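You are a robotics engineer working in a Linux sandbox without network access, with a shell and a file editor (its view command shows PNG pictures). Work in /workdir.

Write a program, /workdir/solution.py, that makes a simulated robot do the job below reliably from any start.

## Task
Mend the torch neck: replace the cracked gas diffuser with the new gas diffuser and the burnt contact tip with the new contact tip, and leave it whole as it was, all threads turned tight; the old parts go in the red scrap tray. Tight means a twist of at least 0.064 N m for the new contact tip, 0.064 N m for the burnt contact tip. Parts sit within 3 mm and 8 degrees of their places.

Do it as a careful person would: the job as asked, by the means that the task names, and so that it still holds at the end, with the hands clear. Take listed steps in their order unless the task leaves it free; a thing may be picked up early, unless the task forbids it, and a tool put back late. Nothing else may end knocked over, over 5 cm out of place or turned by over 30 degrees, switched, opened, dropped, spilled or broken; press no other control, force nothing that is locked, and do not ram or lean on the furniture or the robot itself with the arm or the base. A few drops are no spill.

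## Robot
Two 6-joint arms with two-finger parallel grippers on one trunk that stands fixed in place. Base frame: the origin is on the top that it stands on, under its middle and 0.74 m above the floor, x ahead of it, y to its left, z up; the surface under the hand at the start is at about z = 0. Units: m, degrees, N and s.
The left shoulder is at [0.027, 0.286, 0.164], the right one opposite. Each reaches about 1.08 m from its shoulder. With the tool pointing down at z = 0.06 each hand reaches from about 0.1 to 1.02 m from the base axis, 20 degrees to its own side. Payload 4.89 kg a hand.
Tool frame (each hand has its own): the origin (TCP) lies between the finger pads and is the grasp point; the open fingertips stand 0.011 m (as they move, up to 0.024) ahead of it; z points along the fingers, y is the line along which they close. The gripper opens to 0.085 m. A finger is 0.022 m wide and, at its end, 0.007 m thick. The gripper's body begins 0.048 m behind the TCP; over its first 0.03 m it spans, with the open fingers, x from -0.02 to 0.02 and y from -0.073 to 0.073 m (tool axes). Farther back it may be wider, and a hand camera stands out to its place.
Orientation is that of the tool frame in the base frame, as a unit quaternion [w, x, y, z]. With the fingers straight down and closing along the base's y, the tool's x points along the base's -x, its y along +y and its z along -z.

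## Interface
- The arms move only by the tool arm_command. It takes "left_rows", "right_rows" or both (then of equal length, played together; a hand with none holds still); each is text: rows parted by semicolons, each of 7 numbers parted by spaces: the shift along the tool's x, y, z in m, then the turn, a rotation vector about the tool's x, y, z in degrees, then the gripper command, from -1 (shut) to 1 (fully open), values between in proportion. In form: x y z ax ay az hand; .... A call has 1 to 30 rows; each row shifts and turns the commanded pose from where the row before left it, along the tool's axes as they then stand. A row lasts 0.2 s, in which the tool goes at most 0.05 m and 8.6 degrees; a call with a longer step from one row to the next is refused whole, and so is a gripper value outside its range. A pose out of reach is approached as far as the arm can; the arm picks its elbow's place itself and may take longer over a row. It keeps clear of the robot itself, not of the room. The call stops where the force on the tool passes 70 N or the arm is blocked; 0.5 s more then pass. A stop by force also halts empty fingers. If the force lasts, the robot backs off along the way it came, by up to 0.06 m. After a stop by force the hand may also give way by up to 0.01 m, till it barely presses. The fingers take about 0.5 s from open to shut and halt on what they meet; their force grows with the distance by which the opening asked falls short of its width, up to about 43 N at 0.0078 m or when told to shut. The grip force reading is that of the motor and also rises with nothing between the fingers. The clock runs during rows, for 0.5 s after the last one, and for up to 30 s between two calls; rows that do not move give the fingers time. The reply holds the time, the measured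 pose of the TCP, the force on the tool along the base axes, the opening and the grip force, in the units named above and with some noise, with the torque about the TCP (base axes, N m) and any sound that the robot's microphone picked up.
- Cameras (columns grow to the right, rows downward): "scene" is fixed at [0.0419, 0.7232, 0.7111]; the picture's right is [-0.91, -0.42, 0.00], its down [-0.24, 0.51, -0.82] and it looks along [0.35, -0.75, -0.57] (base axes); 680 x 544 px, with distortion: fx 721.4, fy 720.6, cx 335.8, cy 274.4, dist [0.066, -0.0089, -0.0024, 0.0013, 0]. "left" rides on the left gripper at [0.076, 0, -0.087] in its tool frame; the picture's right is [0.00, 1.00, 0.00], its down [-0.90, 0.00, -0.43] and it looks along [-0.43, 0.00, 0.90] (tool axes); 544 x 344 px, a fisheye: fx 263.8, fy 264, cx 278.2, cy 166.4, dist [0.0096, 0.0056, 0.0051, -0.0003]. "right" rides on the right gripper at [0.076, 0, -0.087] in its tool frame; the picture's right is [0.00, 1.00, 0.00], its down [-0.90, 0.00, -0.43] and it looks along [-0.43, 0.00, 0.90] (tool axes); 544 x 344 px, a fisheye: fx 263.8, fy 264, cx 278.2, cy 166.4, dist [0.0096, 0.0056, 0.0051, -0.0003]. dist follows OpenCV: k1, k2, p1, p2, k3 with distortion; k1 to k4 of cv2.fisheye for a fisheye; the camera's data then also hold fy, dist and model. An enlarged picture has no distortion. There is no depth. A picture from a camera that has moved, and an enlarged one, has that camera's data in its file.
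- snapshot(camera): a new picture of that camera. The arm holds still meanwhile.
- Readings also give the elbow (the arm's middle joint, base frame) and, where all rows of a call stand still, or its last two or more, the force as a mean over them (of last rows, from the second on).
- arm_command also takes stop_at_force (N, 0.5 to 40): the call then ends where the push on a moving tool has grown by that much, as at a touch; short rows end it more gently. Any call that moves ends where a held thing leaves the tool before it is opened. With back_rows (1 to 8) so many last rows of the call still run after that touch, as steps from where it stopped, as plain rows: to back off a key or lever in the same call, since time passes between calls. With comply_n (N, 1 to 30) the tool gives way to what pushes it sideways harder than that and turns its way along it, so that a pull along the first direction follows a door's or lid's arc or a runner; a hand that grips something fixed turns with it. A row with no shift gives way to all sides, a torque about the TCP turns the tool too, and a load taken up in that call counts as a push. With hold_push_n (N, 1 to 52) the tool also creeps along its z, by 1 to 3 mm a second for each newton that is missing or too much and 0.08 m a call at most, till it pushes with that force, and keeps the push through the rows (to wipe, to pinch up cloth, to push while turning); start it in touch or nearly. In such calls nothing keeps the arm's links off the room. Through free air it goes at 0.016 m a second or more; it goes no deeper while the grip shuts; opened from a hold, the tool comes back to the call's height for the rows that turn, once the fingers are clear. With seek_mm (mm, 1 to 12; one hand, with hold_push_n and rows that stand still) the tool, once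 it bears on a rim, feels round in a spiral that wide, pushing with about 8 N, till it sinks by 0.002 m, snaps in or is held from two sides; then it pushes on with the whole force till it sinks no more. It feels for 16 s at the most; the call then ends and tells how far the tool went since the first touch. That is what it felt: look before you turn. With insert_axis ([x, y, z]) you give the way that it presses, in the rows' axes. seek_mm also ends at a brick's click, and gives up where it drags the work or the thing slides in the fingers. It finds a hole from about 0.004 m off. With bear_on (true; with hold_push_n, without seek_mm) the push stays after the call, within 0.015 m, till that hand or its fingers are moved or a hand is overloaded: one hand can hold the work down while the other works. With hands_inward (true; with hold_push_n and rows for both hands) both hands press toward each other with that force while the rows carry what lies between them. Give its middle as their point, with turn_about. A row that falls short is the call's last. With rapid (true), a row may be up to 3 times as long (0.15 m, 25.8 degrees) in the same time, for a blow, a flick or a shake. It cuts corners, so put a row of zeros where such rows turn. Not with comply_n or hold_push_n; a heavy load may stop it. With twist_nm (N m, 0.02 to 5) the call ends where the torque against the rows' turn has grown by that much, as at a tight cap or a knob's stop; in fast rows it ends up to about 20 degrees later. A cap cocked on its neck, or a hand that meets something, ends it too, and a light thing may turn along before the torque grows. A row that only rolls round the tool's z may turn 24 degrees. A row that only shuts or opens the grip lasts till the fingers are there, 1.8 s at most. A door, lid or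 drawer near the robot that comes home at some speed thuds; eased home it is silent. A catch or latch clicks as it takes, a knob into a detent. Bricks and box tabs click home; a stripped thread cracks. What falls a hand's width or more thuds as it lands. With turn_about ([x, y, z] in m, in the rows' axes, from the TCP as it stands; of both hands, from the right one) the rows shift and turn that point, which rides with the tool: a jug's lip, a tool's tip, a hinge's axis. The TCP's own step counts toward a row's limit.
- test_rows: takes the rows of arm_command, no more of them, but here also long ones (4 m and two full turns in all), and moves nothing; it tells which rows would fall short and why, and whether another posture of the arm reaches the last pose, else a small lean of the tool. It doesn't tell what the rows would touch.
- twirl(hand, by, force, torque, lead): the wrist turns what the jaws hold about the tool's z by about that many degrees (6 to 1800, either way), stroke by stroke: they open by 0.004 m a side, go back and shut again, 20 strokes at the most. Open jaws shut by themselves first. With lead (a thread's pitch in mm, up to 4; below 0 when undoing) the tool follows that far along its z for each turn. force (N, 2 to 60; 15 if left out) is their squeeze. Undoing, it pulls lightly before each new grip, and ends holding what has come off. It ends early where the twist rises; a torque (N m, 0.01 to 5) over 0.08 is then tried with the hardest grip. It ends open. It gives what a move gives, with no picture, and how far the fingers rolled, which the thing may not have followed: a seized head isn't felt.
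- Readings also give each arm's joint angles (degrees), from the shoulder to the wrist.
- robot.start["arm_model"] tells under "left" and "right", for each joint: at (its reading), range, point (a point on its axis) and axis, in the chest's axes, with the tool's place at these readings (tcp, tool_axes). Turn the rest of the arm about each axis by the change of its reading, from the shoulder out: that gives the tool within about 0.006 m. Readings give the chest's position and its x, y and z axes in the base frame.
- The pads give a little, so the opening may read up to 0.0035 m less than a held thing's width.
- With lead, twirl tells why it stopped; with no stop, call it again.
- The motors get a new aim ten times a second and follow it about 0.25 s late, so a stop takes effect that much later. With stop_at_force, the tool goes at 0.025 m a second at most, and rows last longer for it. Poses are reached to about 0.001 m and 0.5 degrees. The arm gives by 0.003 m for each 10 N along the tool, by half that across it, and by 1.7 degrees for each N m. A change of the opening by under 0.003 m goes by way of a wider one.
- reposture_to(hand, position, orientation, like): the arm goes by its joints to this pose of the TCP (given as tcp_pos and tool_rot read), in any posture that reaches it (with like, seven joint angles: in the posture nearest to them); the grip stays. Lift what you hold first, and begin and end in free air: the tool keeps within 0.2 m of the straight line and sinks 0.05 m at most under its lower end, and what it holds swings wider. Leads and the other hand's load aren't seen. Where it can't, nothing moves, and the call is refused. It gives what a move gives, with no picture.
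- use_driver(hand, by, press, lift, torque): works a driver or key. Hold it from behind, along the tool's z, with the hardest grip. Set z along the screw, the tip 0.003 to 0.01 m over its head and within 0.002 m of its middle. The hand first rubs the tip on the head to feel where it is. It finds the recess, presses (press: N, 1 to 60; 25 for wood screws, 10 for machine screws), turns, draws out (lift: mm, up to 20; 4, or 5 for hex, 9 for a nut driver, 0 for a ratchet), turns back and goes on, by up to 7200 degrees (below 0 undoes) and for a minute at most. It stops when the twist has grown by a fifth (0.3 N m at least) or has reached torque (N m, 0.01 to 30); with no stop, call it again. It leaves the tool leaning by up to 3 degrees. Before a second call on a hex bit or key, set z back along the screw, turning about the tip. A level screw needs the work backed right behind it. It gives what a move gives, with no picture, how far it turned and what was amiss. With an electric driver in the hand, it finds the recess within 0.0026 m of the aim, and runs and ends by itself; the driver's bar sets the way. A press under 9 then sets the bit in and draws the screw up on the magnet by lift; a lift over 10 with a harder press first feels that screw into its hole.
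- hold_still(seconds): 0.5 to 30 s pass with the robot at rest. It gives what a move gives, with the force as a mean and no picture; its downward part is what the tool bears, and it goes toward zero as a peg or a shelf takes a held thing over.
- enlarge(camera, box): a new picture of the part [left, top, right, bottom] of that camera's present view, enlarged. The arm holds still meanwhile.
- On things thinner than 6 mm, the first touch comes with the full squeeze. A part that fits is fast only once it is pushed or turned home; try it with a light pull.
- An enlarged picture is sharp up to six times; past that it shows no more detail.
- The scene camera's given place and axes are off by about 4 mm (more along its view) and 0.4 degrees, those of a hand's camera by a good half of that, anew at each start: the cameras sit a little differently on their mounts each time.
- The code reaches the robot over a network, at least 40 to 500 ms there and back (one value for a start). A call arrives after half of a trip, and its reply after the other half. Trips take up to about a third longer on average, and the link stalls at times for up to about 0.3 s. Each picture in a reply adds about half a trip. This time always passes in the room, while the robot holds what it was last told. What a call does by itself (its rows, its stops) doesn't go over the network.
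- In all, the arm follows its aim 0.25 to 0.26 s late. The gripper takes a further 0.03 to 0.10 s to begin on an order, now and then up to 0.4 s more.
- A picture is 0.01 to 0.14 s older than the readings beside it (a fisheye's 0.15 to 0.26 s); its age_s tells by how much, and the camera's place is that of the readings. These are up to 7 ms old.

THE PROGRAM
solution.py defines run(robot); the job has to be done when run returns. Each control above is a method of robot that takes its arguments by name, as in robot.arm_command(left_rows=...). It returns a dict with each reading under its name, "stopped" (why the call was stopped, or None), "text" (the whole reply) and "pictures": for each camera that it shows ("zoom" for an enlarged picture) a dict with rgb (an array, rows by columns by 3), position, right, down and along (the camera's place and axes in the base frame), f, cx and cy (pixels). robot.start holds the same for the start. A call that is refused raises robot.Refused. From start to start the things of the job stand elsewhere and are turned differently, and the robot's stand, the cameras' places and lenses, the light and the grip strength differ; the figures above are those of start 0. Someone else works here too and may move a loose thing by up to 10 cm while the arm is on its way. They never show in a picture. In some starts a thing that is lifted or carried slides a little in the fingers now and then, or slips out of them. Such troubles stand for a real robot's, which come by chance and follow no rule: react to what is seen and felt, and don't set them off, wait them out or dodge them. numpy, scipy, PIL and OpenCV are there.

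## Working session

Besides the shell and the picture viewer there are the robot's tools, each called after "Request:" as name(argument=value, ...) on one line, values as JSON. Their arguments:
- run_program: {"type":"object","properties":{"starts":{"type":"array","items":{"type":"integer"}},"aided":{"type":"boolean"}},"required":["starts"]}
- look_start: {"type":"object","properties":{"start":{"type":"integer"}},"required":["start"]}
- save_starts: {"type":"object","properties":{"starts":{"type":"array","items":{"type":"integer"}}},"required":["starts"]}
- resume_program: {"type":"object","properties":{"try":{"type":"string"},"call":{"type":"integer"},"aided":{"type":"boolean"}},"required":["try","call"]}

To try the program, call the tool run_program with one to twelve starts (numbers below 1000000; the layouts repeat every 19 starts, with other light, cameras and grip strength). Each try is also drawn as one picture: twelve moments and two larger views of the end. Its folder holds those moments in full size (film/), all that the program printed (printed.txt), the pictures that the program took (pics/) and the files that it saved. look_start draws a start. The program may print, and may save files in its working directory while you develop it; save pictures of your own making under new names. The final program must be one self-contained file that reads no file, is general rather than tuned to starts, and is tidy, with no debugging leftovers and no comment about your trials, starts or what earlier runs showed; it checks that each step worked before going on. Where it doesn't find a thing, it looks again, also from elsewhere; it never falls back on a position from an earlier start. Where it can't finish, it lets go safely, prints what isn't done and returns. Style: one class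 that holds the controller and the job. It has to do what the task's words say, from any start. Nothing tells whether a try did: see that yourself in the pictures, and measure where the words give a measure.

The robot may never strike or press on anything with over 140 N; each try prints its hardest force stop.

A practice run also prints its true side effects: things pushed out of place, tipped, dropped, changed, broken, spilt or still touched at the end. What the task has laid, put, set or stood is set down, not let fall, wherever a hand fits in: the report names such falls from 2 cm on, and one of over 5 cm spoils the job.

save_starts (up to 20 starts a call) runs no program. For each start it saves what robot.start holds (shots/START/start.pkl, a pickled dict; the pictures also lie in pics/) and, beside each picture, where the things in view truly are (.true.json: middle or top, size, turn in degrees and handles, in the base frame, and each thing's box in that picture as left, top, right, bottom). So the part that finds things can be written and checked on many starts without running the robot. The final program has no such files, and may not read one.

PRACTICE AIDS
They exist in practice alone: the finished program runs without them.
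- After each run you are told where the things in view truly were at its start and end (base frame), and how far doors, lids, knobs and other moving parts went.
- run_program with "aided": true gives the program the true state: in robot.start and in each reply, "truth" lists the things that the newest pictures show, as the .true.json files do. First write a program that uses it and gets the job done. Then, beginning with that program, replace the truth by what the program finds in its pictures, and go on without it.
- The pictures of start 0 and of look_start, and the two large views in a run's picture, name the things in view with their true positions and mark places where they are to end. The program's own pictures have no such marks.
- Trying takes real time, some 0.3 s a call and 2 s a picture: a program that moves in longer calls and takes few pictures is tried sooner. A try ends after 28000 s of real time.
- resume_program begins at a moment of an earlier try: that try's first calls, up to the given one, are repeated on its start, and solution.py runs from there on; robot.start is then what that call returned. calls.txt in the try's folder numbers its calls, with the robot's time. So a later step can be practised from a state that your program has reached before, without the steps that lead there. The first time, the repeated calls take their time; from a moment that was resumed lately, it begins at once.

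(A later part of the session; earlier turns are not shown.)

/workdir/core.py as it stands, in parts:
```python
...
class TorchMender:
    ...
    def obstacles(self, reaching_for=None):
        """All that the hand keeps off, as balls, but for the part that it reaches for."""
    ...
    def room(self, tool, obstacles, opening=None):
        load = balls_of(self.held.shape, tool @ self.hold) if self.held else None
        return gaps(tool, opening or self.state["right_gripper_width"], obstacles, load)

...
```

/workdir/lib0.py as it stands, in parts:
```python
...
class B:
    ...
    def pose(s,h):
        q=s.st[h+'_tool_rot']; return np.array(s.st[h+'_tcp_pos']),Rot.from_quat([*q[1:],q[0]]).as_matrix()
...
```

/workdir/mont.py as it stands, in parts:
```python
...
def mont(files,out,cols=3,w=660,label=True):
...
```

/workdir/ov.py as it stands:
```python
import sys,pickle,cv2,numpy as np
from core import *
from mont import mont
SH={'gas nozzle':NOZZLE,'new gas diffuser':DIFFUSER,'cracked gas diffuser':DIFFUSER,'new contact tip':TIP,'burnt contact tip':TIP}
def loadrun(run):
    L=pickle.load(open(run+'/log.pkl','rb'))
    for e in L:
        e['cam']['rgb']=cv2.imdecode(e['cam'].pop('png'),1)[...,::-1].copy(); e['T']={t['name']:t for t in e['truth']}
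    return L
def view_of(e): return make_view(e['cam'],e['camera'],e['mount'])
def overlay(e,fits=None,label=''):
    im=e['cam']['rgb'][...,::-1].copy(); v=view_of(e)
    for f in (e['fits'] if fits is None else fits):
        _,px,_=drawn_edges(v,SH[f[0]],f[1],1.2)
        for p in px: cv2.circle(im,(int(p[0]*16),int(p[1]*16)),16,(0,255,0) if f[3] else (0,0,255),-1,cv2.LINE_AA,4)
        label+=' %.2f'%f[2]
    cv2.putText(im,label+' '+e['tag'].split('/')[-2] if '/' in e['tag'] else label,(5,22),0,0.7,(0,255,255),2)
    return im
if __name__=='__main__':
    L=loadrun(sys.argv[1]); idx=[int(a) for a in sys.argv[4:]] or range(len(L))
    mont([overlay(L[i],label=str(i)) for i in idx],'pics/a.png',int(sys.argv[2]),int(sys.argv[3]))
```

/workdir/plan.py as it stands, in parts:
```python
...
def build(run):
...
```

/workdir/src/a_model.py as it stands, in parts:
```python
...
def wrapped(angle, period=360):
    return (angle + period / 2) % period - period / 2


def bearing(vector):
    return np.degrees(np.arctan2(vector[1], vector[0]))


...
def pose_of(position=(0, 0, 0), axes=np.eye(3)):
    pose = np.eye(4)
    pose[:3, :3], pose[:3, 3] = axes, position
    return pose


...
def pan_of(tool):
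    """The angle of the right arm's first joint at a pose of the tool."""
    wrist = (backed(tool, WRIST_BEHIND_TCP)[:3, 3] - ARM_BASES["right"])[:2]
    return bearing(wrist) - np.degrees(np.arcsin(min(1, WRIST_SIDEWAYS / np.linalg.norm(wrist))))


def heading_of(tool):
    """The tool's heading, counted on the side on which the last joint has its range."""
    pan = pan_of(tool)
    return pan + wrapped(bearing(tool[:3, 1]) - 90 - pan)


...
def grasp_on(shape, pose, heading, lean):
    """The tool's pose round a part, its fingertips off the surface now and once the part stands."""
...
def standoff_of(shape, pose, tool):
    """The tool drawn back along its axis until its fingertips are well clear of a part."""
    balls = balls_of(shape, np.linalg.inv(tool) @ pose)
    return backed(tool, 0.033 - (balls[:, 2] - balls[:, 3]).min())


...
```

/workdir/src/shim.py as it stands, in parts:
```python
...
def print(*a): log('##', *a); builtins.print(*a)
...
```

Request:
run_program(starts=[200,192,198,197,196,199,201,202,203,205,206,208], aided=true)

```text
start 200: the program ran to its end; ended at 708 s after 378 calls; force stops 0; side effects: none; picture: runs/025_start200/film.png
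truly, at the start (base frame, m): new gas diffuser middle [0.165, 0.044, 0.009], turned -89.0 degrees; new contact tip middle [0.041, 0.242, 0.019], turned -141.0 degrees; gas nozzle middle [0.225, 0.05, 0.152], turned -90.0 degrees; burnt contact tip middle [0.225, 0.05, 0.169], turned -90.0 degrees; red scrap tray top [0.248, -0.223, 0.004], turned -116.0 degrees; leaflet middle [0.564, 0.011, 0.133], turned -72.0 degrees; electrode carton middle [0.64, 0.52, 0.02], turned -86.0 degrees
truly, at the end (base frame, m): new gas diffuser middle [0.225, 0.05, 0.146], turned 89.0 degrees; new contact tip middle [0.225, 0.05, 0.169], turned 36.0 degrees; gas nozzle middle [0.225, 0.05, 0.151], turned -100.0 degrees; cracked gas diffuser middle [0.237, -0.246, 0.015], turned -92.0 degrees; burnt contact tip middle [0.26, -0.191, 0.01], turned 168.0 degrees; red scrap tray top [0.248, -0.223, 0.004], turned -116.0 degrees; red scrap tray middle [0.248, -0.223, 0.013], turned -116.0 degrees; leaflet middle [0.564, 0.011, 0.133], turned -72.0 degrees
Trouble: the new gas diffuser doesn't sit straight in the fingers
Trouble: the new gas diffuser doesn't sit straight in the fingers
The torch neck is mended.
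calls 378 pics 49 time 707.6 real 1080

start 192: the program ran to its end; ended at 519 s after 214 calls; force stops 0; side effects: none; picture: runs/025_start192/film.png
truly, at the start (base frame, m): new gas diffuser middle [0.208, 0.117, 0.011], turned 135.0 degrees; new contact tip middle [0.094, 0.065, 0.019], turned 76.0 degrees; gas nozzle middle [0.225, 0.05, 0.152], turned -90.0 degrees; burnt contact tip middle [0.225, 0.05, 0.169], turned -90.0 degrees; red scrap tray top [0.095, -0.163, 0.004], turned -119.0 degrees; leaflet middle [0.476, -0.009, 0.133], turned -92.0 degrees; electrode carton middle [0.64, 0.52, 0.02], turned -86.0 degrees
truly, at the end (base frame, m): new gas diffuser middle [0.225, 0.05, 0.146], turned -130.0 degrees; new contact tip middle [0.225, 0.05, 0.169], turned -145.0 degrees; gas nozzle middle [0.225, 0.05, 0.151], turned -100.0 degrees; cracked gas diffuser middle [0.083, -0.18, 0.015], turned 124.0 degrees; burnt contact tip middle [0.121, -0.136, 0.01], turned -70.0 degrees; red scrap tray top [0.096, -0.163, 0.004], turned -119.0 degrees; leaflet middle [0.476, -0.009, 0.133], turned -92.0 degrees; red scrap tray middle [0.096, -0.163, 0.013], turned -119.0 degrees
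The torch neck is mended.
calls 214 pics 26 time 519.2 real 779

start 198: the program ran to its end; ended at 555 s after 223 calls; force stops 0; side effects: none; picture: runs/025_start198/film.png
truly, at the start (base frame, m): new gas diffuser middle [0.261, 0.148, 0.023], turned -99.0 degrees; new contact tip middle [0.277, 0.067, 0.019], turned 77.0 degrees; gas nozzle middle [0.275, 0.0, 0.152], turned -90.0 degrees; burnt contact tip middle [0.275, 0.0, 0.169], turned -90.0 degrees; red scrap tray top [0.213, -0.243, 0.004], turned -98.0 degrees; leaflet middle [0.572, 0.023, 0.133], turned -109.0 degrees
truly, at the end (base frame, m): new gas diffuser middle [0.275, 0.0, 0.146], turned -151.0 degrees; new contact tip middle [0.275, 0.0, 0.169], turned 26.0 degrees; gas nozzle middle [0.275, 0.0, 0.151], turned -100.0 degrees; cracked gas diffuser middle [0.208, -0.268, 0.015], turned -83.0 degrees; burnt contact tip middle [0.218, -0.208, 0.01], turned 179.0 degrees; red scrap tray top [0.213, -0.243, 0.004], turned -98.0 degrees; red scrap tray middle [0.213, -0.243, 0.013], turned -98.0 degrees; leaflet middle [0.572, 0.023, 0.133], turned -109.0 degrees
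The torch neck is mended.
calls 223 pics 27 time 554.5 real 809

start 197: the program ran to its end; ended at 487 s after 209 calls; force stops 0; side effects: none; picture: runs/025_start197/film.png
truly, at the start (base frame, m): new gas diffuser middle [0.204, 0.135, 0.011], turned 137.0 degrees; new contact tip middle [0.346, -0.016, 0.019], turned 102.0 degrees; gas nozzle middle [0.275, 0.0, 0.152], turned -90.0 degrees; burnt contact tip middle [0.275, 0.0, 0.169], turned -90.0 degrees; red scrap tray top [0.22, -0.206, 0.004], turned -113.0 degrees; leaflet middle [0.539, -0.132, 0.133], turned -70.0 degrees
truly, at the end (base frame, m): new gas diffuser middle [0.275, 0.0, 0.146], turned 131.0 degrees; new contact tip middle [0.275, 0.0, 0.169], turned -94.0 degrees; gas nozzle middle [0.275, 0.0, 0.151], turned -101.0 degrees; cracked gas diffuser middle [0.212, -0.235, 0.015], turned -119.0 degrees; burnt contact tip middle [0.228, -0.168, 0.01], turned -162.0 degrees; red scrap tray top [0.22, -0.206, 0.004], turned -113.0 degrees; red scrap tray middle [0.22, -0.206, 0.013], turned -113.0 degrees; leaflet middle [0.539, -0.132, 0.133], turned -70.0 degrees
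The torch neck is mended.
calls 209 pics 25 time 487.0 real 721

start 196: the program ran to its end; ended at 522 s after 198 calls; force stops 0; side effects: none; picture: runs/025_start196/film.png
truly, at the start (base frame, m): new gas diffuser middle [0.341, 0.187, 0.011], turned -33.0 degrees; new contact tip middle [0.127, -0.059, 0.019], turned 65.0 degrees; gas nozzle middle [0.275, 0.0, 0.152], turned -90.0 degrees; burnt contact tip middle [0.275, 0.0, 0.169], turned -90.0 degrees; red scrap tray top [0.236, -0.235, 0.004], turned -112.0 degrees; leaflet middle [0.552, -0.101, 0.133], turned -85.0 degrees
truly, at the end (base frame, m): new gas diffuser middle [0.275, 0.0, 0.146], turned 16.0 degrees; new contact tip middle [0.275, 0.0, 0.169], turned -93.0 degrees; gas nozzle middle [0.275, 0.0, 0.151], turned -100.0 degrees; cracked gas diffuser middle [0.219, -0.263, 0.015], turned -93.0 degrees; burnt contact tip middle [0.257, -0.203, 0.01], turned 132.0 degrees; red scrap tray top [0.236, -0.235, 0.004], turned -112.0 degrees; red scrap tray middle [0.236, -0.235, 0.013], turned -112.0 degrees; leaflet middle [0.552, -0.101, 0.133], turned -85.0 degrees
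The torch neck is mended.
calls 198 pics 25 time 521.7 real 777

start 199: the program ran to its end; ended at 500 s after 199 calls; force stops 0; side effects: none; picture: runs/025_start199/film.png
truly, at the start (base frame, m): new gas diffuser middle [0.364, 0.126, 0.011], turned -11.0 degrees; new contact tip middle [0.391, 0.079, 0.019], turned -173.0 degrees; gas nozzle middle [0.275, 0.1, 0.152], turned -90.0 degrees; burnt contact tip middle [0.275, 0.1, 0.169], turned -90.0 degrees; red scrap tray top [0.313, -0.139, 0.004], turned -104.0 degrees; leaflet middle [0.63, 0.109, 0.133], turned -93.0 degrees
truly, at the end (base frame, m): new gas diffuser middle [0.275, 0.1, 0.146], turned -36.0 degrees; new contact tip middle [0.275, 0.1, 0.169], turned -26.0 degrees; gas nozzle middle [0.275, 0.1, 0.151], turned -100.0 degrees; cracked gas diffuser middle [0.317, -0.119, 0.015], turned -90.0 degrees; burnt contact tip middle [0.308, -0.161, 0.023], turned -180.0 degrees; red scrap tray top [0.313, -0.139, 0.004], turned -104.0 degrees; red scrap tray middle [0.313, -0.139, 0.013], turned -104.0 degrees
The torch neck is mended.
calls 199 pics 25 time 499.4 real 719

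start 201: the program ran to its end; ended at 950 s after 529 calls; force stops 0; side effects: none; picture: runs/025_start201/film.png
truly, at the start (base frame, m): new gas diffuser middle [0.116, 0.081, 0.011], turned -81.0 degrees; new contact tip middle [0.26, 0.28, 0.019], turned 49.0 degrees; gas nozzle middle [0.225, -0.05, 0.152], turned -90.0 degrees; burnt contact tip middle [0.225, -0.05, 0.169], turned -90.0 degrees; red scrap tray top [0.35, -0.265, 0.004], turned -97.0 degrees; leaflet middle [0.445, 0.072, 0.133], turned -100.0 degrees; red scrap tray middle [0.35, -0.265, 0.013], turned -97.0 degrees
truly, at the end (base frame, m): new gas diffuser middle [0.225, -0.05, 0.146], turned -121.0 degrees; new contact tip middle [0.259, 0.28, 0.019], turned 30.0 degrees; gas nozzle middle [0.141, 0.26, 0.039], turned 25.0 degrees; cracked gas diffuser middle [0.354, -0.245, 0.015], turned -90.0 degrees; burnt contact tip middle [0.349, -0.283, 0.023], turned -89.0 degrees; red scrap tray top [0.35, -0.265, 0.004], turned -97.0 degrees; leaflet middle [0.445, 0.072, 0.133], turned -100.0 degrees
Trouble: the new contact tip doesn't sit straight in the fingers
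Trouble: the new contact tip doesn't sit straight in the fingers
Trouble: the new contact tip doesn't sit straight in the fingers
Trouble: the new contact tip doesn't sit straight in the fingers
Trouble: the new contact tip doesn't sit straight in the fingers
Trouble: the new contact tip doesn't sit straight in the fingers
Not done: screw the new contact tip in; put the gas nozzle back on
calls 529 pics 67 time 949.8 real 1302

start 202: the program ran to its end; ended at 468 s after 207 calls; force stops 0; side effects: none; picture: runs/025_start202/film.png
truly, at the start (base frame, m): new gas diffuser middle [0.357, 0.124, 0.011], turned 76.0 degrees; new contact tip middle [0.202, -0.008, 0.019], turned 136.0 degrees; gas nozzle middle [0.275, 0.0, 0.152], turned -90.0 degrees; burnt contact tip middle [0.275, 0.0, 0.169], turned -90.0 degrees; red scrap tray top [0.137, -0.166, 0.004], turned -62.0 degrees; leaflet middle [0.605, -0.114, 0.133], turned -78.0 degrees
truly, at the end (base frame, m): new gas diffuser middle [0.275, 0.0, 0.146], turned 6.0 degrees; new contact tip middle [0.275, 0.0, 0.169], turned -33.0 degrees; gas nozzle middle [0.275, 0.0, 0.151], turned -100.0 degrees; cracked gas diffuser middle [0.149, -0.19, 0.015], turned -91.0 degrees; burnt contact tip middle [0.13, -0.136, 0.01], turned 42.0 degrees; red scrap tray top [0.137, -0.166, 0.004], turned -62.0 degrees; red scrap tray middle [0.137, -0.166, 0.013], turned -62.0 degrees; leaflet middle [0.605, -0.114, 0.133], turned -78.0 degrees
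The torch neck is mended.
calls 207 pics 25 time 468.0 real 707

start 203: the program ran to its end; ended at 476 s after 209 calls; force stops 0; side effects: none; picture: runs/025_start203/film.png
truly, at the start (base frame, m): new gas diffuser middle [0.343, 0.128, 0.011], turned -115.0 degrees; new contact tip middle [0.299, 0.056, 0.019], turned -122.0 degrees; gas nozzle middle [0.275, -0.05, 0.152], turned -90.0 degrees; burnt contact tip middle [0.275, -0.05, 0.169], turned -90.0 degrees; red scrap tray top [0.208, -0.29, 0.004], turned -113.0 degrees; leaflet middle [0.516, -0.101, 0.133], turned -92.0 degrees
truly, at the end (base frame, m): new gas diffuser middle [0.275, -0.05, 0.146], turned -64.0 degrees; new contact tip middle [0.275, -0.05, 0.169], turned -58.0 degrees; gas nozzle middle [0.275, -0.05, 0.151], turned -100.0 degrees; cracked gas diffuser middle [0.197, -0.32, 0.015], turned -92.0 degrees; burnt contact tip middle [0.225, -0.257, 0.01], turned 151.0 degrees; red scrap tray top [0.208, -0.29, 0.004], turned -113.0 degrees; leaflet middle [0.516, -0.101, 0.133], turned -92.0 degrees; red scrap tray middle [0.208, -0.29, 0.013], turned -113.0 degrees
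The torch neck is mended.
calls 209 pics 25 time 475.9 real 727

start 205: the program ran to its end; ended at 473 s after 213 calls; force stops 0; side effects: none; picture: runs/025_start205/film.png
truly, at the start (base frame, m): new gas diffuser middle [0.208, 0.181, 0.023], turned 38.0 degrees; new contact tip middle [0.305, 0.082, 0.019], turned -149.0 degrees; gas nozzle middle [0.225, 0.0, 0.152], turned -90.0 degrees; burnt contact tip middle [0.225, 0.0, 0.169], turned -90.0 degrees; red scrap tray top [0.238, -0.224, 0.004], turned -61.0 degrees; leaflet middle [0.534, -0.067, 0.133], turned -108.0 degrees
truly, at the end (base frame, m): new gas diffuser middle [0.225, 0.0, 0.146], turned 13.0 degrees; new contact tip middle [0.225, 0.0, 0.169], turned -29.0 degrees; gas nozzle middle [0.225, 0.0, 0.151], turned -130.0 degrees; cracked gas diffuser middle [0.226, -0.205, 0.015], turned -92.0 degrees; burnt contact tip middle [0.25, -0.241, 0.023], turned -87.0 degrees; red scrap tray top [0.238, -0.224, 0.004], turned -61.0 degrees; red scrap tray middle [0.238, -0.224, 0.013], turned -61.0 degrees; leaflet middle [0.534, -0.067, 0.133], turned -108.0 degrees
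The torch neck is mended.
calls 213 pics 25 time 473.1 real 728

start 206: the program ran to its end; ended at 546 s after 205 calls; force stops 0; side effects: none; picture: runs/025_start206/film.png
truly, at the start (base frame, m): new gas diffuser middle [0.323, 0.259, 0.011], turned -143.0 degrees; new contact tip middle [0.167, -0.029, 0.019], turned -54.0 degrees; gas nozzle middle [0.275, 0.0, 0.152], turned -90.0 degrees; burnt contact tip middle [0.275, 0.0, 0.169], turned -90.0 degrees; red scrap tray top [0.19, -0.264, 0.004], turned -107.0 degrees; leaflet middle [0.513, 0.023, 0.133], turned -93.0 degrees
truly, at the end (base frame, m): new gas diffuser middle [0.275, 0.0, 0.146], turned -168.0 degrees; new contact tip middle [0.275, 0.0, 0.169], turned 86.0 degrees; gas nozzle middle [0.275, 0.0, 0.151], turned -100.0 degrees; cracked gas diffuser middle [0.177, -0.295, 0.015], turned -93.0 degrees; burnt contact tip middle [0.208, -0.231, 0.01], turned 149.0 degrees; red scrap tray top [0.19, -0.264, 0.004], turned -107.0 degrees; leaflet middle [0.513, 0.023, 0.133], turned -93.0 degrees; red scrap tray middle [0.19, -0.264, 0.013], turned -107.0 degrees
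The torch neck is mended.
calls 205 pics 25 time 545.9 real 724

start 208: the program ran to its end; ended at 678 s after 288 calls; force stops 0; side effects: none; picture: runs/025_start208/film.png
truly, at the start (base frame, m): new gas diffuser middle [0.296, 0.282, 0.023], turned -19.0 degrees; new contact tip middle [0.182, 0.068, 0.019], turned -155.0 degrees; gas nozzle middle [0.275, 0.1, 0.152], turned -90.0 degrees; burnt contact tip middle [0.275, 0.1, 0.169], turned -90.0 degrees; red scrap tray top [0.327, -0.125, 0.004], turned -61.0 degrees; leaflet middle [0.543, 0.046, 0.133], turned -93.0 degrees
truly, at the end (base frame, m): new gas diffuser middle [0.275, 0.099, 0.146], turned 1.0 degrees; new contact tip middle [0.275, 0.1, 0.169], turned 34.0 degrees; gas nozzle middle [0.275, 0.1, 0.151], turned -100.0 degrees; cracked gas diffuser middle [0.316, -0.105, 0.015], turned -90.0 degrees; burnt contact tip middle [0.339, -0.144, 0.023], turned -90.0 degrees; red scrap tray top [0.327, -0.125, 0.004], turned -61.0 degrees; leaflet middle [0.543, 0.046, 0.133], turned -93.0 degrees; red scrap tray middle [0.327, -0.125, 0.013], turned -61.0 degrees
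Trouble: the new gas diffuser isn't where it was
Trouble: there is no clear way within reach
The torch neck is mended.
calls 288 pics 43 time 677.3 real 907
```

```bash
cd /workdir && f() { grep -v "settle\|approach/move\|set_fingers\|let_go/move" $1 | cut -c1-175; }; echo == 201; f runs/025_start201/out.txt | grep -A16 -m1 "sight_on_torch\|MATCH 18"; echo == 200;  f runs/025_start200/out.txt | grep -A62 -m1 "MATCH 16" | grep -v "pick_up/move\|reach_round"; echo == 208; f runs/025_start208/out.txt | grep -A32 -m1 "MATCH 16"
```

```text
== 201
   MATCH 18 new gas diffuser OK sup [0.75 0.75] [225.3 -49.7 146.9] tilt 0.0 tone [-0.02 0.04 0.26] err [0.3 0.3 0.9] tilt 0 0.2s
   MATCH 19 new contact tip OK sup [0.74 0.73 0.74 0.74] [260.6 280.4 18.9] tilt 0.0 tone [0.48 -0.35 -0.66] err [0.6 0.4 -0.1] tilt 0 0.8s
139 345 pick_up/reach_round/press [257.9 277.6 33.6] h49 l12 F [0.1 0.5 0.2] Tz -0.02 w 27.3     
141 348 take/pick_up/move [255.5 274.6 64.9] h49 l12 F [0.8 0.1 0.1] Tz 0.00 w 12.8 foot -81.5    
   MATCH 20 new contact tip OK sup [0.68 0.68 0.36 0.69] [258.4 277.8 50.4] tilt 0.3 tone [0.50 -0.36 -1.16] err [1.4 0.8 0.4] tilt 0 0.4s
   HOLD new contact tip True [-0.8 -0.0 14.8] -> [-1.0 -0.1 14.8] skew 12.1
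146 357 put_aside/set_down/press [256.9 278.8 33.3] h30 l12 F [0.0 0.2 0.6] Tz 0.01 w 12.8 foot -113.1 STOP15   
   MATCH 21 new contact tip OK sup [0.76 0.76 0.76 0.76] [259.9 280.7 18.9] tilt 0.0 tone [0.48 -0.34 -0.60] err [0.9 0.7 -0.1] tilt 0 0.9s
154 369 pick_up/reach_round/press [256.7 277.9 34.2] h30 l12 F [-0.2 -0.2 -0.1] Tz -0.01 w 27.2     
157 373 take/pick_up/move [251.9 275.9 64.0] h31 l12 F [-0.4 0.0 -0.7] Tz -0.03 w 12.9 foot -81.8    
   MATCH 22 new contact tip OK sup [0.70 0.69 0.69 0.43] [256.6 278.6 50.9] tilt 0.4 tone [0.49 -0.35 -1.15] err [1.6 0.6 -0.1] tilt 0 0.5s
   HOLD new contact tip True [-1.3 -0.0 14.3] -> [-3.0 -0.1 14.3] skew 11.9
162 381 put_aside/set_down/press [254.9 276.6 32.9] h30 l12 F [0.3 -0.5 -0.1] Tz 0.00 w 12.9 foot -112.6 STOP14   
   MATCH 23 new contact tip OK sup [0.78 0.78 0.78 0.78] [258.7 279.2 18.9] tilt 0.0 tone [0.48 -0.34 -0.63] err [0.7 1.2 -0.1] tilt 0 0.8s
170 393 pick_up/reach_round/press [255.0 277.6 32.7] h30 l12 F [0.5 0.4 0.0] Tz -0.01 w 26.8     
172 396 take/pick_up/move [251.1 275.4 63.5] h30 l12 F [0.3 -0.3 -0.9] Tz 0.05 w 13.0 foot -82.0    
   MATCH 24 new contact tip OK sup [0.67 0.67 0.66 0.47] [255.0 277.6 50.9] tilt 0.6 tone [0.49 -0.35 -1.12] err [1.0 0.6 -0.1] tilt 0 0.3s
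== 200
   MATCH 16 new gas diffuser OK sup [0.84 0.47 0.44 0.35] [165.2 44.1 10.1] tilt 90.0 tone [-0.02 0.03 -0.03] err [0.2 0.1 1.1] tilt 90 0.4s
   MATCH 17 new gas diffuser OK sup [0.85 0.85 0.85 0.78] [161.3 43.3 41.8] tilt 90.8 tone [-0.02 0.03 -0.73] err [0.3 0.3 0.8] tilt 90 0.2s
   HOLD new gas diffuser True [-5.1 0.0 20.7] -> [-5.7 0.1 20.7] skew 76.0
125 281 put_aside/set_down/press [334.1 -19.4 33.4] h0 l0 F [0.3 1.3 -0.4] Tz 0.00 w 18.3 foot -103.4 STOP16   
   MATCH 18 new gas diffuser OK sup [0.60 0.43 0.46 0.35] [339.8 -23.6 10.0] tilt 90.0 tone [-0.02 0.04 0.21] err [1.8 0.4 1.0] tilt 90 0.4s
   MATCH 19 new gas diffuser OK sup [0.62 0.43 0.49 0.32] [340.2 -23.9 10.0] tilt 90.0 tone [-0.02 0.03 0.18] err [2.2 0.1 1.0] tilt 90 0.5s
   MATCH 20 new gas diffuser OK sup [0.78 0.70 0.66 0.74] [331.1 -24.0 40.1] tilt 84.7 tone [-0.03 0.04 -0.45] err [0.1 0.0 1.1] tilt 90 0.5s
   HOLD new gas diffuser True [4.0 -0.0 22.9] -> [3.0 0.5 21.8] skew 62.9
146 312 put_aside/set_down/press [356.9 -19.5 35.4] h180 l0 F [-0.3 -1.0 0.0] Tz 0.00 w 18.5 foot -105.0 STOP15   
   MATCH 21 new gas diffuser OK sup [0.58 0.39 0.47 0.34] [358.5 -19.5 10.0] tilt 90.0 tone [-0.02 0.04 0.21] err [0.5 -0.5 1.0] tilt 90 0.4s
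   MATCH 22 new gas diffuser OK sup [0.61 0.47 0.47 0.32] [360.2 -19.6 10.0] tilt 90.0 tone [-0.02 0.03 0.15] err [2.2 -0.6 1.0] tilt 90 0.3s
   MATCH 23 new gas diffuser OK sup [0.80 0.74 0.72 0.70] [351.2 -19.2 42.3] tilt 84.9 tone [-0.03 0.04 -0.36] err [0.2 -0.2 1.3] tilt 90 0.3s
   HOLD new gas diffuser True [4.4 0.0 22.0] -> [3.6 0.4 20.6] skew 62.8
165 335 put_aside/set_down/press [356.5 -19.1 34.7] h180 l0 F [0.5 -0.7 1.1] Tz -0.03 w 18.6 foot -104.4 STOP16   
   MATCH 24 new gas diffuser OK sup [0.59 0.43 0.47 0.36] [359.2 -18.9 10.0] tilt 90.0 tone [-0.02 0.04 0.25] err [0.2 0.1 1.0] tilt 90 0.4s
   MATCH 25 new gas diffuser OK sup [0.62 0.45 0.45 0.36] [360.9 -18.5 10.0] tilt 90.0 tone [-0.02 0.03 0.16] err [1.9 0.5 1.0] tilt 90 0.4s
   MATCH 26 new gas diffuser OK sup [0.73 0.77 0.69 0.69] [352.7 -18.6 42.9] tilt 85.0 tone [-0.03 0.04 -0.42] err [0.7 -0.6 0.9] tilt 90 0.3s
   HOLD new gas diffuser True [4.5 -0.0 22.1] -> [3.4 0.3 20.7] skew 62.8
186 361 put_aside/set_down/press [357.4 -19.5 34.4] h180 l0 F [-0.5 0.5 0.3] Tz 0.00 w 18.3 foot -105.0 STOP15   
## Trouble: the new gas diffuser doesn't sit straight in the fingers
191 370 back_away/press [356.7 -19.2 119.8] h180 l0 F [0.8 -0.5 -0.1] Tz -0.02 w 41.7     
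   MATCH 27 new gas diffuser OK sup [0.58 0.47 0.49 0.34] [359.8 -19.5 10.0] tilt 90.0 tone [-0.02 0.04 0.23] err [-0.2 -0.5 1.0] tilt 90 0.4s
   MATCH 28 new gas diffuser OK sup [0.62 0.47 0.48 0.33] [360.7 -19.6 10.0] tilt 90.0 tone [-0.02 0.03 0.11] err [0.7 -0.6 1.0] tilt 90 0.4s
   MATCH 29 new gas diffuser OK sup [0.70 0.72 0.67 0.75] [352.8 -20.2 43.1] tilt 83.6 tone [-0.02 0.04 -0.49] err [1.8 -0.2 4.1] tilt 90 0.3s
   HOLD new gas diffuser True [4.3 0.0 22.3] -> [5.9 0.1 19.1] skew 61.4
210 393 put_aside/set_down/press [353.0 -20.6 35.5] h180 l0 F [-0.1 0.5 -0.4] Tz 0.02 w 18.5 foot -102.3 STOP14   
   MATCH 30 new gas diffuser OK sup [0.59 0.44 0.42 0.35] [355.5 -20.9 10.0] tilt 90.0 tone [-0.02 0.04 0.24] err [0.5 0.1 1.0] tilt 90 0.3s
   MATCH 31 new gas diffuser OK sup [0.64 0.45 0.44 0.32] [356.3 -20.7 10.0] tilt 90.0 tone [-0.02 0.03 0.08] err [1.3 0.3 1.0] tilt 90 0.3s
   MATCH 32 new gas diffuser OK sup [0.74 0.67 0.69 0.73] [350.0 -22.3 44.2] tilt 83.7 tone [-0.02 0.04 -0.43] err [1.0 -0.3 5.2] tilt 90 0.3s
   HOLD new gas diffuser True [4.9 0.0 22.1] -> [6.7 0.1 18.5] skew 61.8
229 416 put_aside/set_down/press [354.1 -19.7 35.3] h180 l0 F [-0.1 0.9 0.8] Tz 0.01 w 18.4 foot -101.9 STOP13   
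   MATCH 33 new gas diffuser OK sup [0.59 0.42 0.48 0.37] [357.7 -19.8 10.0] tilt 90.0 tone [-0.02 0.04 0.23] err [-0.3 0.2 1.0] tilt 90 0.4s
   MATCH 34 new gas diffuser OK sup [0.64 0.47 0.49 0.33] [358.4 -19.9 10.0] tilt 90.0 tone [-0.02 0.04 0.14] err [0.4 0.1 1.0] tilt 90 0.3s
   MATCH 35 new gas diffuser OK sup [0.68 0.67 0.75 0.69] [349.7 -19.3 41.0] tilt 85.0 tone [-0.03 0.04 -0.46] err [0.7 -0.3 1.0] tilt 90 0.2s
   HOLD new gas diffuser True [3.9 0.0 22.3] -> [3.7 -0.0 21.6] skew 63.1
249 441 put_aside/set_down/press [357.1 -18.4 35.2] h150 l0 F [-0.5 -0.4 1.4] Tz -0.02 w 18.1 foot -105.0 STOP15   
   MATCH 36 new gas diffuser OK sup [0.66 0.55 0.34 0.42] [359.0 -19.6 10.0] tilt 90.0 tone [-0.02 0.04 0.25] err [1.0 -0.6 1.0] tilt 90 0.3s
   MATCH 37 new gas diffuser OK sup [0.74 0.74 0.21 0.22] [359.3 -19.6 9.9] tilt 90.0 tone [0.00 -0.01 -0.32] err [1.3 -0.6 0.9] tilt 90 0.4s
   MATCH 38 new gas diffuser OK sup [0.60 0.59 0.60 0.66] [366.8 -25.7 32.6] tilt 75.3 tone [0.01 -0.04 -0.57] err [0.8 1.3 -2.4] tilt 89 0.4s
   HOLD new gas diffuser True [-0.2 -0.0 23.9] -> [-0.4 -0.6 28.7] skew 30.3
272 471 put_aside/set_down/press [372.0 -28.0 37.2] h120 l30 F [-0.2 0.0 0.4] Tz 0.01 w 19.1 foot -112.3 STOP14   
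## Trouble: the new gas diffuser doesn't sit straight in the fingers
277 480 back_away/press [351.9 5.4 104.8] h120 l30 F [-0.1 0.2 -0.4] Tz 0.04 w 41.0     
   MATCH 39 new gas diffuser OK sup [0.83 0.40 0.39 0.31] [374.4 -35.7 11.5] tilt 0.0 tone [-0.01 0.01 -0.12] err [0.4 0.3 0.5] tilt 180 0.2s
   MATCH 40 new gas diffuser OK sup [0.82 0.39 0.38 0.28] [374.6 -35.9 11.5] tilt 0.0 tone [-0.01 0.01 -0.17] err [0.6 0.1 0.5] tilt 180 0.2s
== 208
   MATCH 16 new gas diffuser FAIL sup [0.23 0.24 0.14 0.14] [284.2 277.0 23.4] tilt 0.0 tone [-0.55 0.62 -0.89] err [13.2 11.0 0.4] tilt 0 0.5s
## Trouble: the new gas diffuser isn't where it was
114 302 back_away/press [295.5 279.4 131.9] h120 l0 F [0.5 0.8 -0.4] Tz 0.00 w 43.2     
   MATCH 17 new gas diffuser FAIL sup [0.31 0.24] [271.8 100.8 147.2] tilt 0.0 tone [0.11 -0.53 -0.57] err [0.8 -165.2 124.2] tilt 0 0.2s
   MATCH 18 new gas diffuser FAIL sup [0.29 0.23] [275.0 95.9 148.2] tilt 0.0 tone [0.09 -0.40 -0.60] err [4.0 -170.1 125.2] tilt 0 0.2s
137 test_rows right hand would fall short: row 2, 3, 4 (row 2: joint 3 at its end (1 is at the shoulder); short by 0.009 m and 12.0 degrees; no clear posture reaches the last
138 test_rows right hand would fall short: row 10, 11 (row 10: joint 3 at its end (1 is at the shoulder); short by 0.011 m and 1.0 degrees; no clear posture reaches the last 
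   SCAN (0.95, 0.1, -0.6) [327.0 -125.0] 120 0.66
   SCAN (-0.6, 0.6, -0.4) [276.0 289.0] 3 0.79
   SCAN (-0.02, 0.04, 0.45) [450.0 46.0] -2 0.72
   MATCH 23 new gas diffuser FAIL sup [0.36 0.46 0.28 0.27] [465.1 248.7 9.9] tilt 90.0 tone [-0.02 0.04 0.25] err [194.1 -17.3 -13.1] tilt 0 0.3s
   MATCH 24 new gas diffuser FAIL sup [0.45 0.20 0.24 0.34] [278.1 57.1 17.9] tilt 90.0 tone [-0.07 0.09 -0.20] err [7.1 -208.9 -5.1] tilt 0 0.4s
   MATCH 25 new gas diffuser FAIL sup [0.20 0.24 0.19 0.22] [181.6 -75.0 9.9] tilt 90.0 tone [0.24 -0.14 -0.63] err [-89.4 -341.0 -13.1] tilt 0 0.4s
   MATCH 26 new gas diffuser FAIL sup [0.20 0.13 0.12 0.11] [-39.2 -80.6 9.9] tilt 90.0 tone [-0.00 -0.01 0.14] err [-310.2 -346.6 -13.1] tilt 0 0.3s
## Trouble: there is no clear way within reach
161 377 back_away/press [72.0 -83.3 286.1] h0 l15 F [-1.1 -0.2 0.5] Tz -0.01 w 53.4     
   MATCH 27 new gas diffuser FAIL sup [0.29 0.24] [271.8 100.8 146.9] tilt 0.0 tone [0.11 -0.53 -0.51] err [0.8 -165.2 123.9] tilt 0 0.2s
   MATCH 28 new gas diffuser FAIL sup [0.31 0.16] [275.0 95.9 148.1] tilt 0.0 tone [0.09 -0.36 -0.45] err [4.0 -170.1 125.1] tilt 0 0.2s
   SCAN (0.95, 0.1, -0.6) [327.0 -125.0] 120 0.70
   SCAN (-0.6, 0.6, -0.4) [276.0 292.0] 0 0.71
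   SCAN (-0.02, 0.04, 0.45) [450.0 46.0] -2 0.61
   MATCH 33 new gas diffuser OK sup [0.83 0.33 0.32 0.26] [270.2 264.9 23.3] tilt 0.0 tone [-0.02 0.07 0.25] err [-0.8 -1.1 0.3] tilt 0 0.4s
   MATCH 34 new gas diffuser OK sup [0.88 0.38 0.39 0.36] [270.4 265.1 23.4] tilt 0.0 tone [-0.03 0.08 0.03] err [-0.6 -0.9 0.4] tilt 0 0.4s
195 428 pick_up/reach_round/press [269.6 263.5 40.5] h30 l0 F [-0.6 0.1 -0.5] Tz 0.02 w 33.2     
199 434 take/pick_up/move [270.0 265.2 73.7] h30 l0 F [0.2 -0.3 -0.3] Tz -0.01 w 18.4 foot -68.7    
   MATCH 35 new gas diffuser OK sup [0.74 0.71 0.48 0.47] [276.5 100.6 189.1] tilt 0.4 tone [-0.01 0.05 -0.40] err [-0.5 -0.4 1.1] tilt 0 0.3s
   HOLD new gas diffuser True [-0.6 0.0 18.0] -> [-0.6 -0.3 18.0] skew 0.0
207 445 fit_diffuser/lower_onto_torch/press [274.5 97.6 186.9] h50 l0 F [-0.3 -0.2 -0.3] Tz -0.03 w 18.4 foot 44.5 STOP4   
208 450 fit_diffuser/lower_onto_torch [274.2 98.6 164.6] h50 l0 F [-0.3 -0.2 0.8] Tz 0.03 w 18.4 foot 22.2 stopped in row 1 (right hand): it sank and bears again, or is held f
   MATCH 36 new gas diffuser OK sup [0.76 0.76] [274.9 99.1 146.8] tilt 0.0 tone [-0.02 0.05 0.29] err [-0.1 -0.9 0.8] tilt 0 0.2s
   MATCH 37 new contact tip OK sup [0.74 0.74 0.74 0.74] [182.7 67.7 18.7] tilt 0.0 tone [0.46 -0.31 -0.60] err [0.7 -0.3 -0.3] tilt 0 0.9s
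222 470 pick_up/reach_round/press [182.9 67.5 33.1] h26 l0 F [0.3 0.4 0.0] Tz 0.01 w 27.2     
224 474 take/pick_up/move [182.6 66.7 64.9] h26 l0 F [0.1 -0.3 -0.8] Tz -0.02 w 13.1 foot -81.3    
```

```bash
cd /workdir && grep -h HOLD runs/025*/out.txt | awk '{print}' | grep -v "skew [1-9][0-9]" | python3 -c "
import sys,re,numpy as np
D=[]
for l in sys.stdin:
    a,b=[np.array(x.split(),float) for x in re.findall(r'\[(.*?)\]',l)]; D.append(np.r_[b-a,float(l.split()[-1])])
D=np.array(D); print(len(D),D.mean(0).round(2),D.std(0).round(2),abs(D).max(0))"
cat > p3.py <<'E'
from plan import *
m=build('runs/025_start201'); m.nozzle.pose=pose_of([0.141,0.26,0]); p=m.new_tip; ob=m.obstacles(p)
for h in bearing(p.pose[:3,0])+np.arange(0,360,60):
    g=grasp_on(p.shape,p.pose,h,0); s=standoff_of(p.shape,p.pose,g)
    print(round(wrapped(h)),round(heading_of(g)-pan_of(g)),np.minimum(m.room(g,ob,0.027),m.room(s,ob,0.027))*1e3)
print(m.leaflet)
L=loadrun('runs/025_start208'); mont([L[i]['cam']['rgb'][:200,:,::-1].copy() for i in (19,20,21,22)]+[overlay(L[16]),overlay(L[23])],'pics/a.png',2,800)
E
python3 p3.py; grep -c test_rows runs/025_start201/out.txt; grep test_rows runs/025_start201/out.txt | head -3
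```

```text
46 [-0.45  0.08 -0.12  0.1 ] [0.67 0.62 0.58 0.08] [1.7 1.2 3.6 0.3]
49 -15 [ 9.1 15.6 47.6 58.1 58.8 71.1 52.1 93.  -2. ]
109 45 [ 9.1 15.6 47.6 46.2 38.  82.9 75.4 84.7 -2. ]
169 105 [ 9.1 15.6 47.6 65.6 77.5 78.  43.3 58.6 -2. ]
-131 165 [ 9.1 15.6 47.6 58.1 58.8 71.1 77.9 64.  -2. ]
-71 -135 [ 9.1 15.6 47.6 46.2 38.  82.9 52.1 97.  -2. ]
-11 -75 [ 9.1 15.6 47.6 65.6 77.5 78.  33.  84.2 -2. ]
[[ 1.   0.1  0.   0.4]
 [-0.1  1.   0.   0.1]
 [ 0.   0.   1.   0. ]
 [ 0.   0.   0.   1. ]]
0
```

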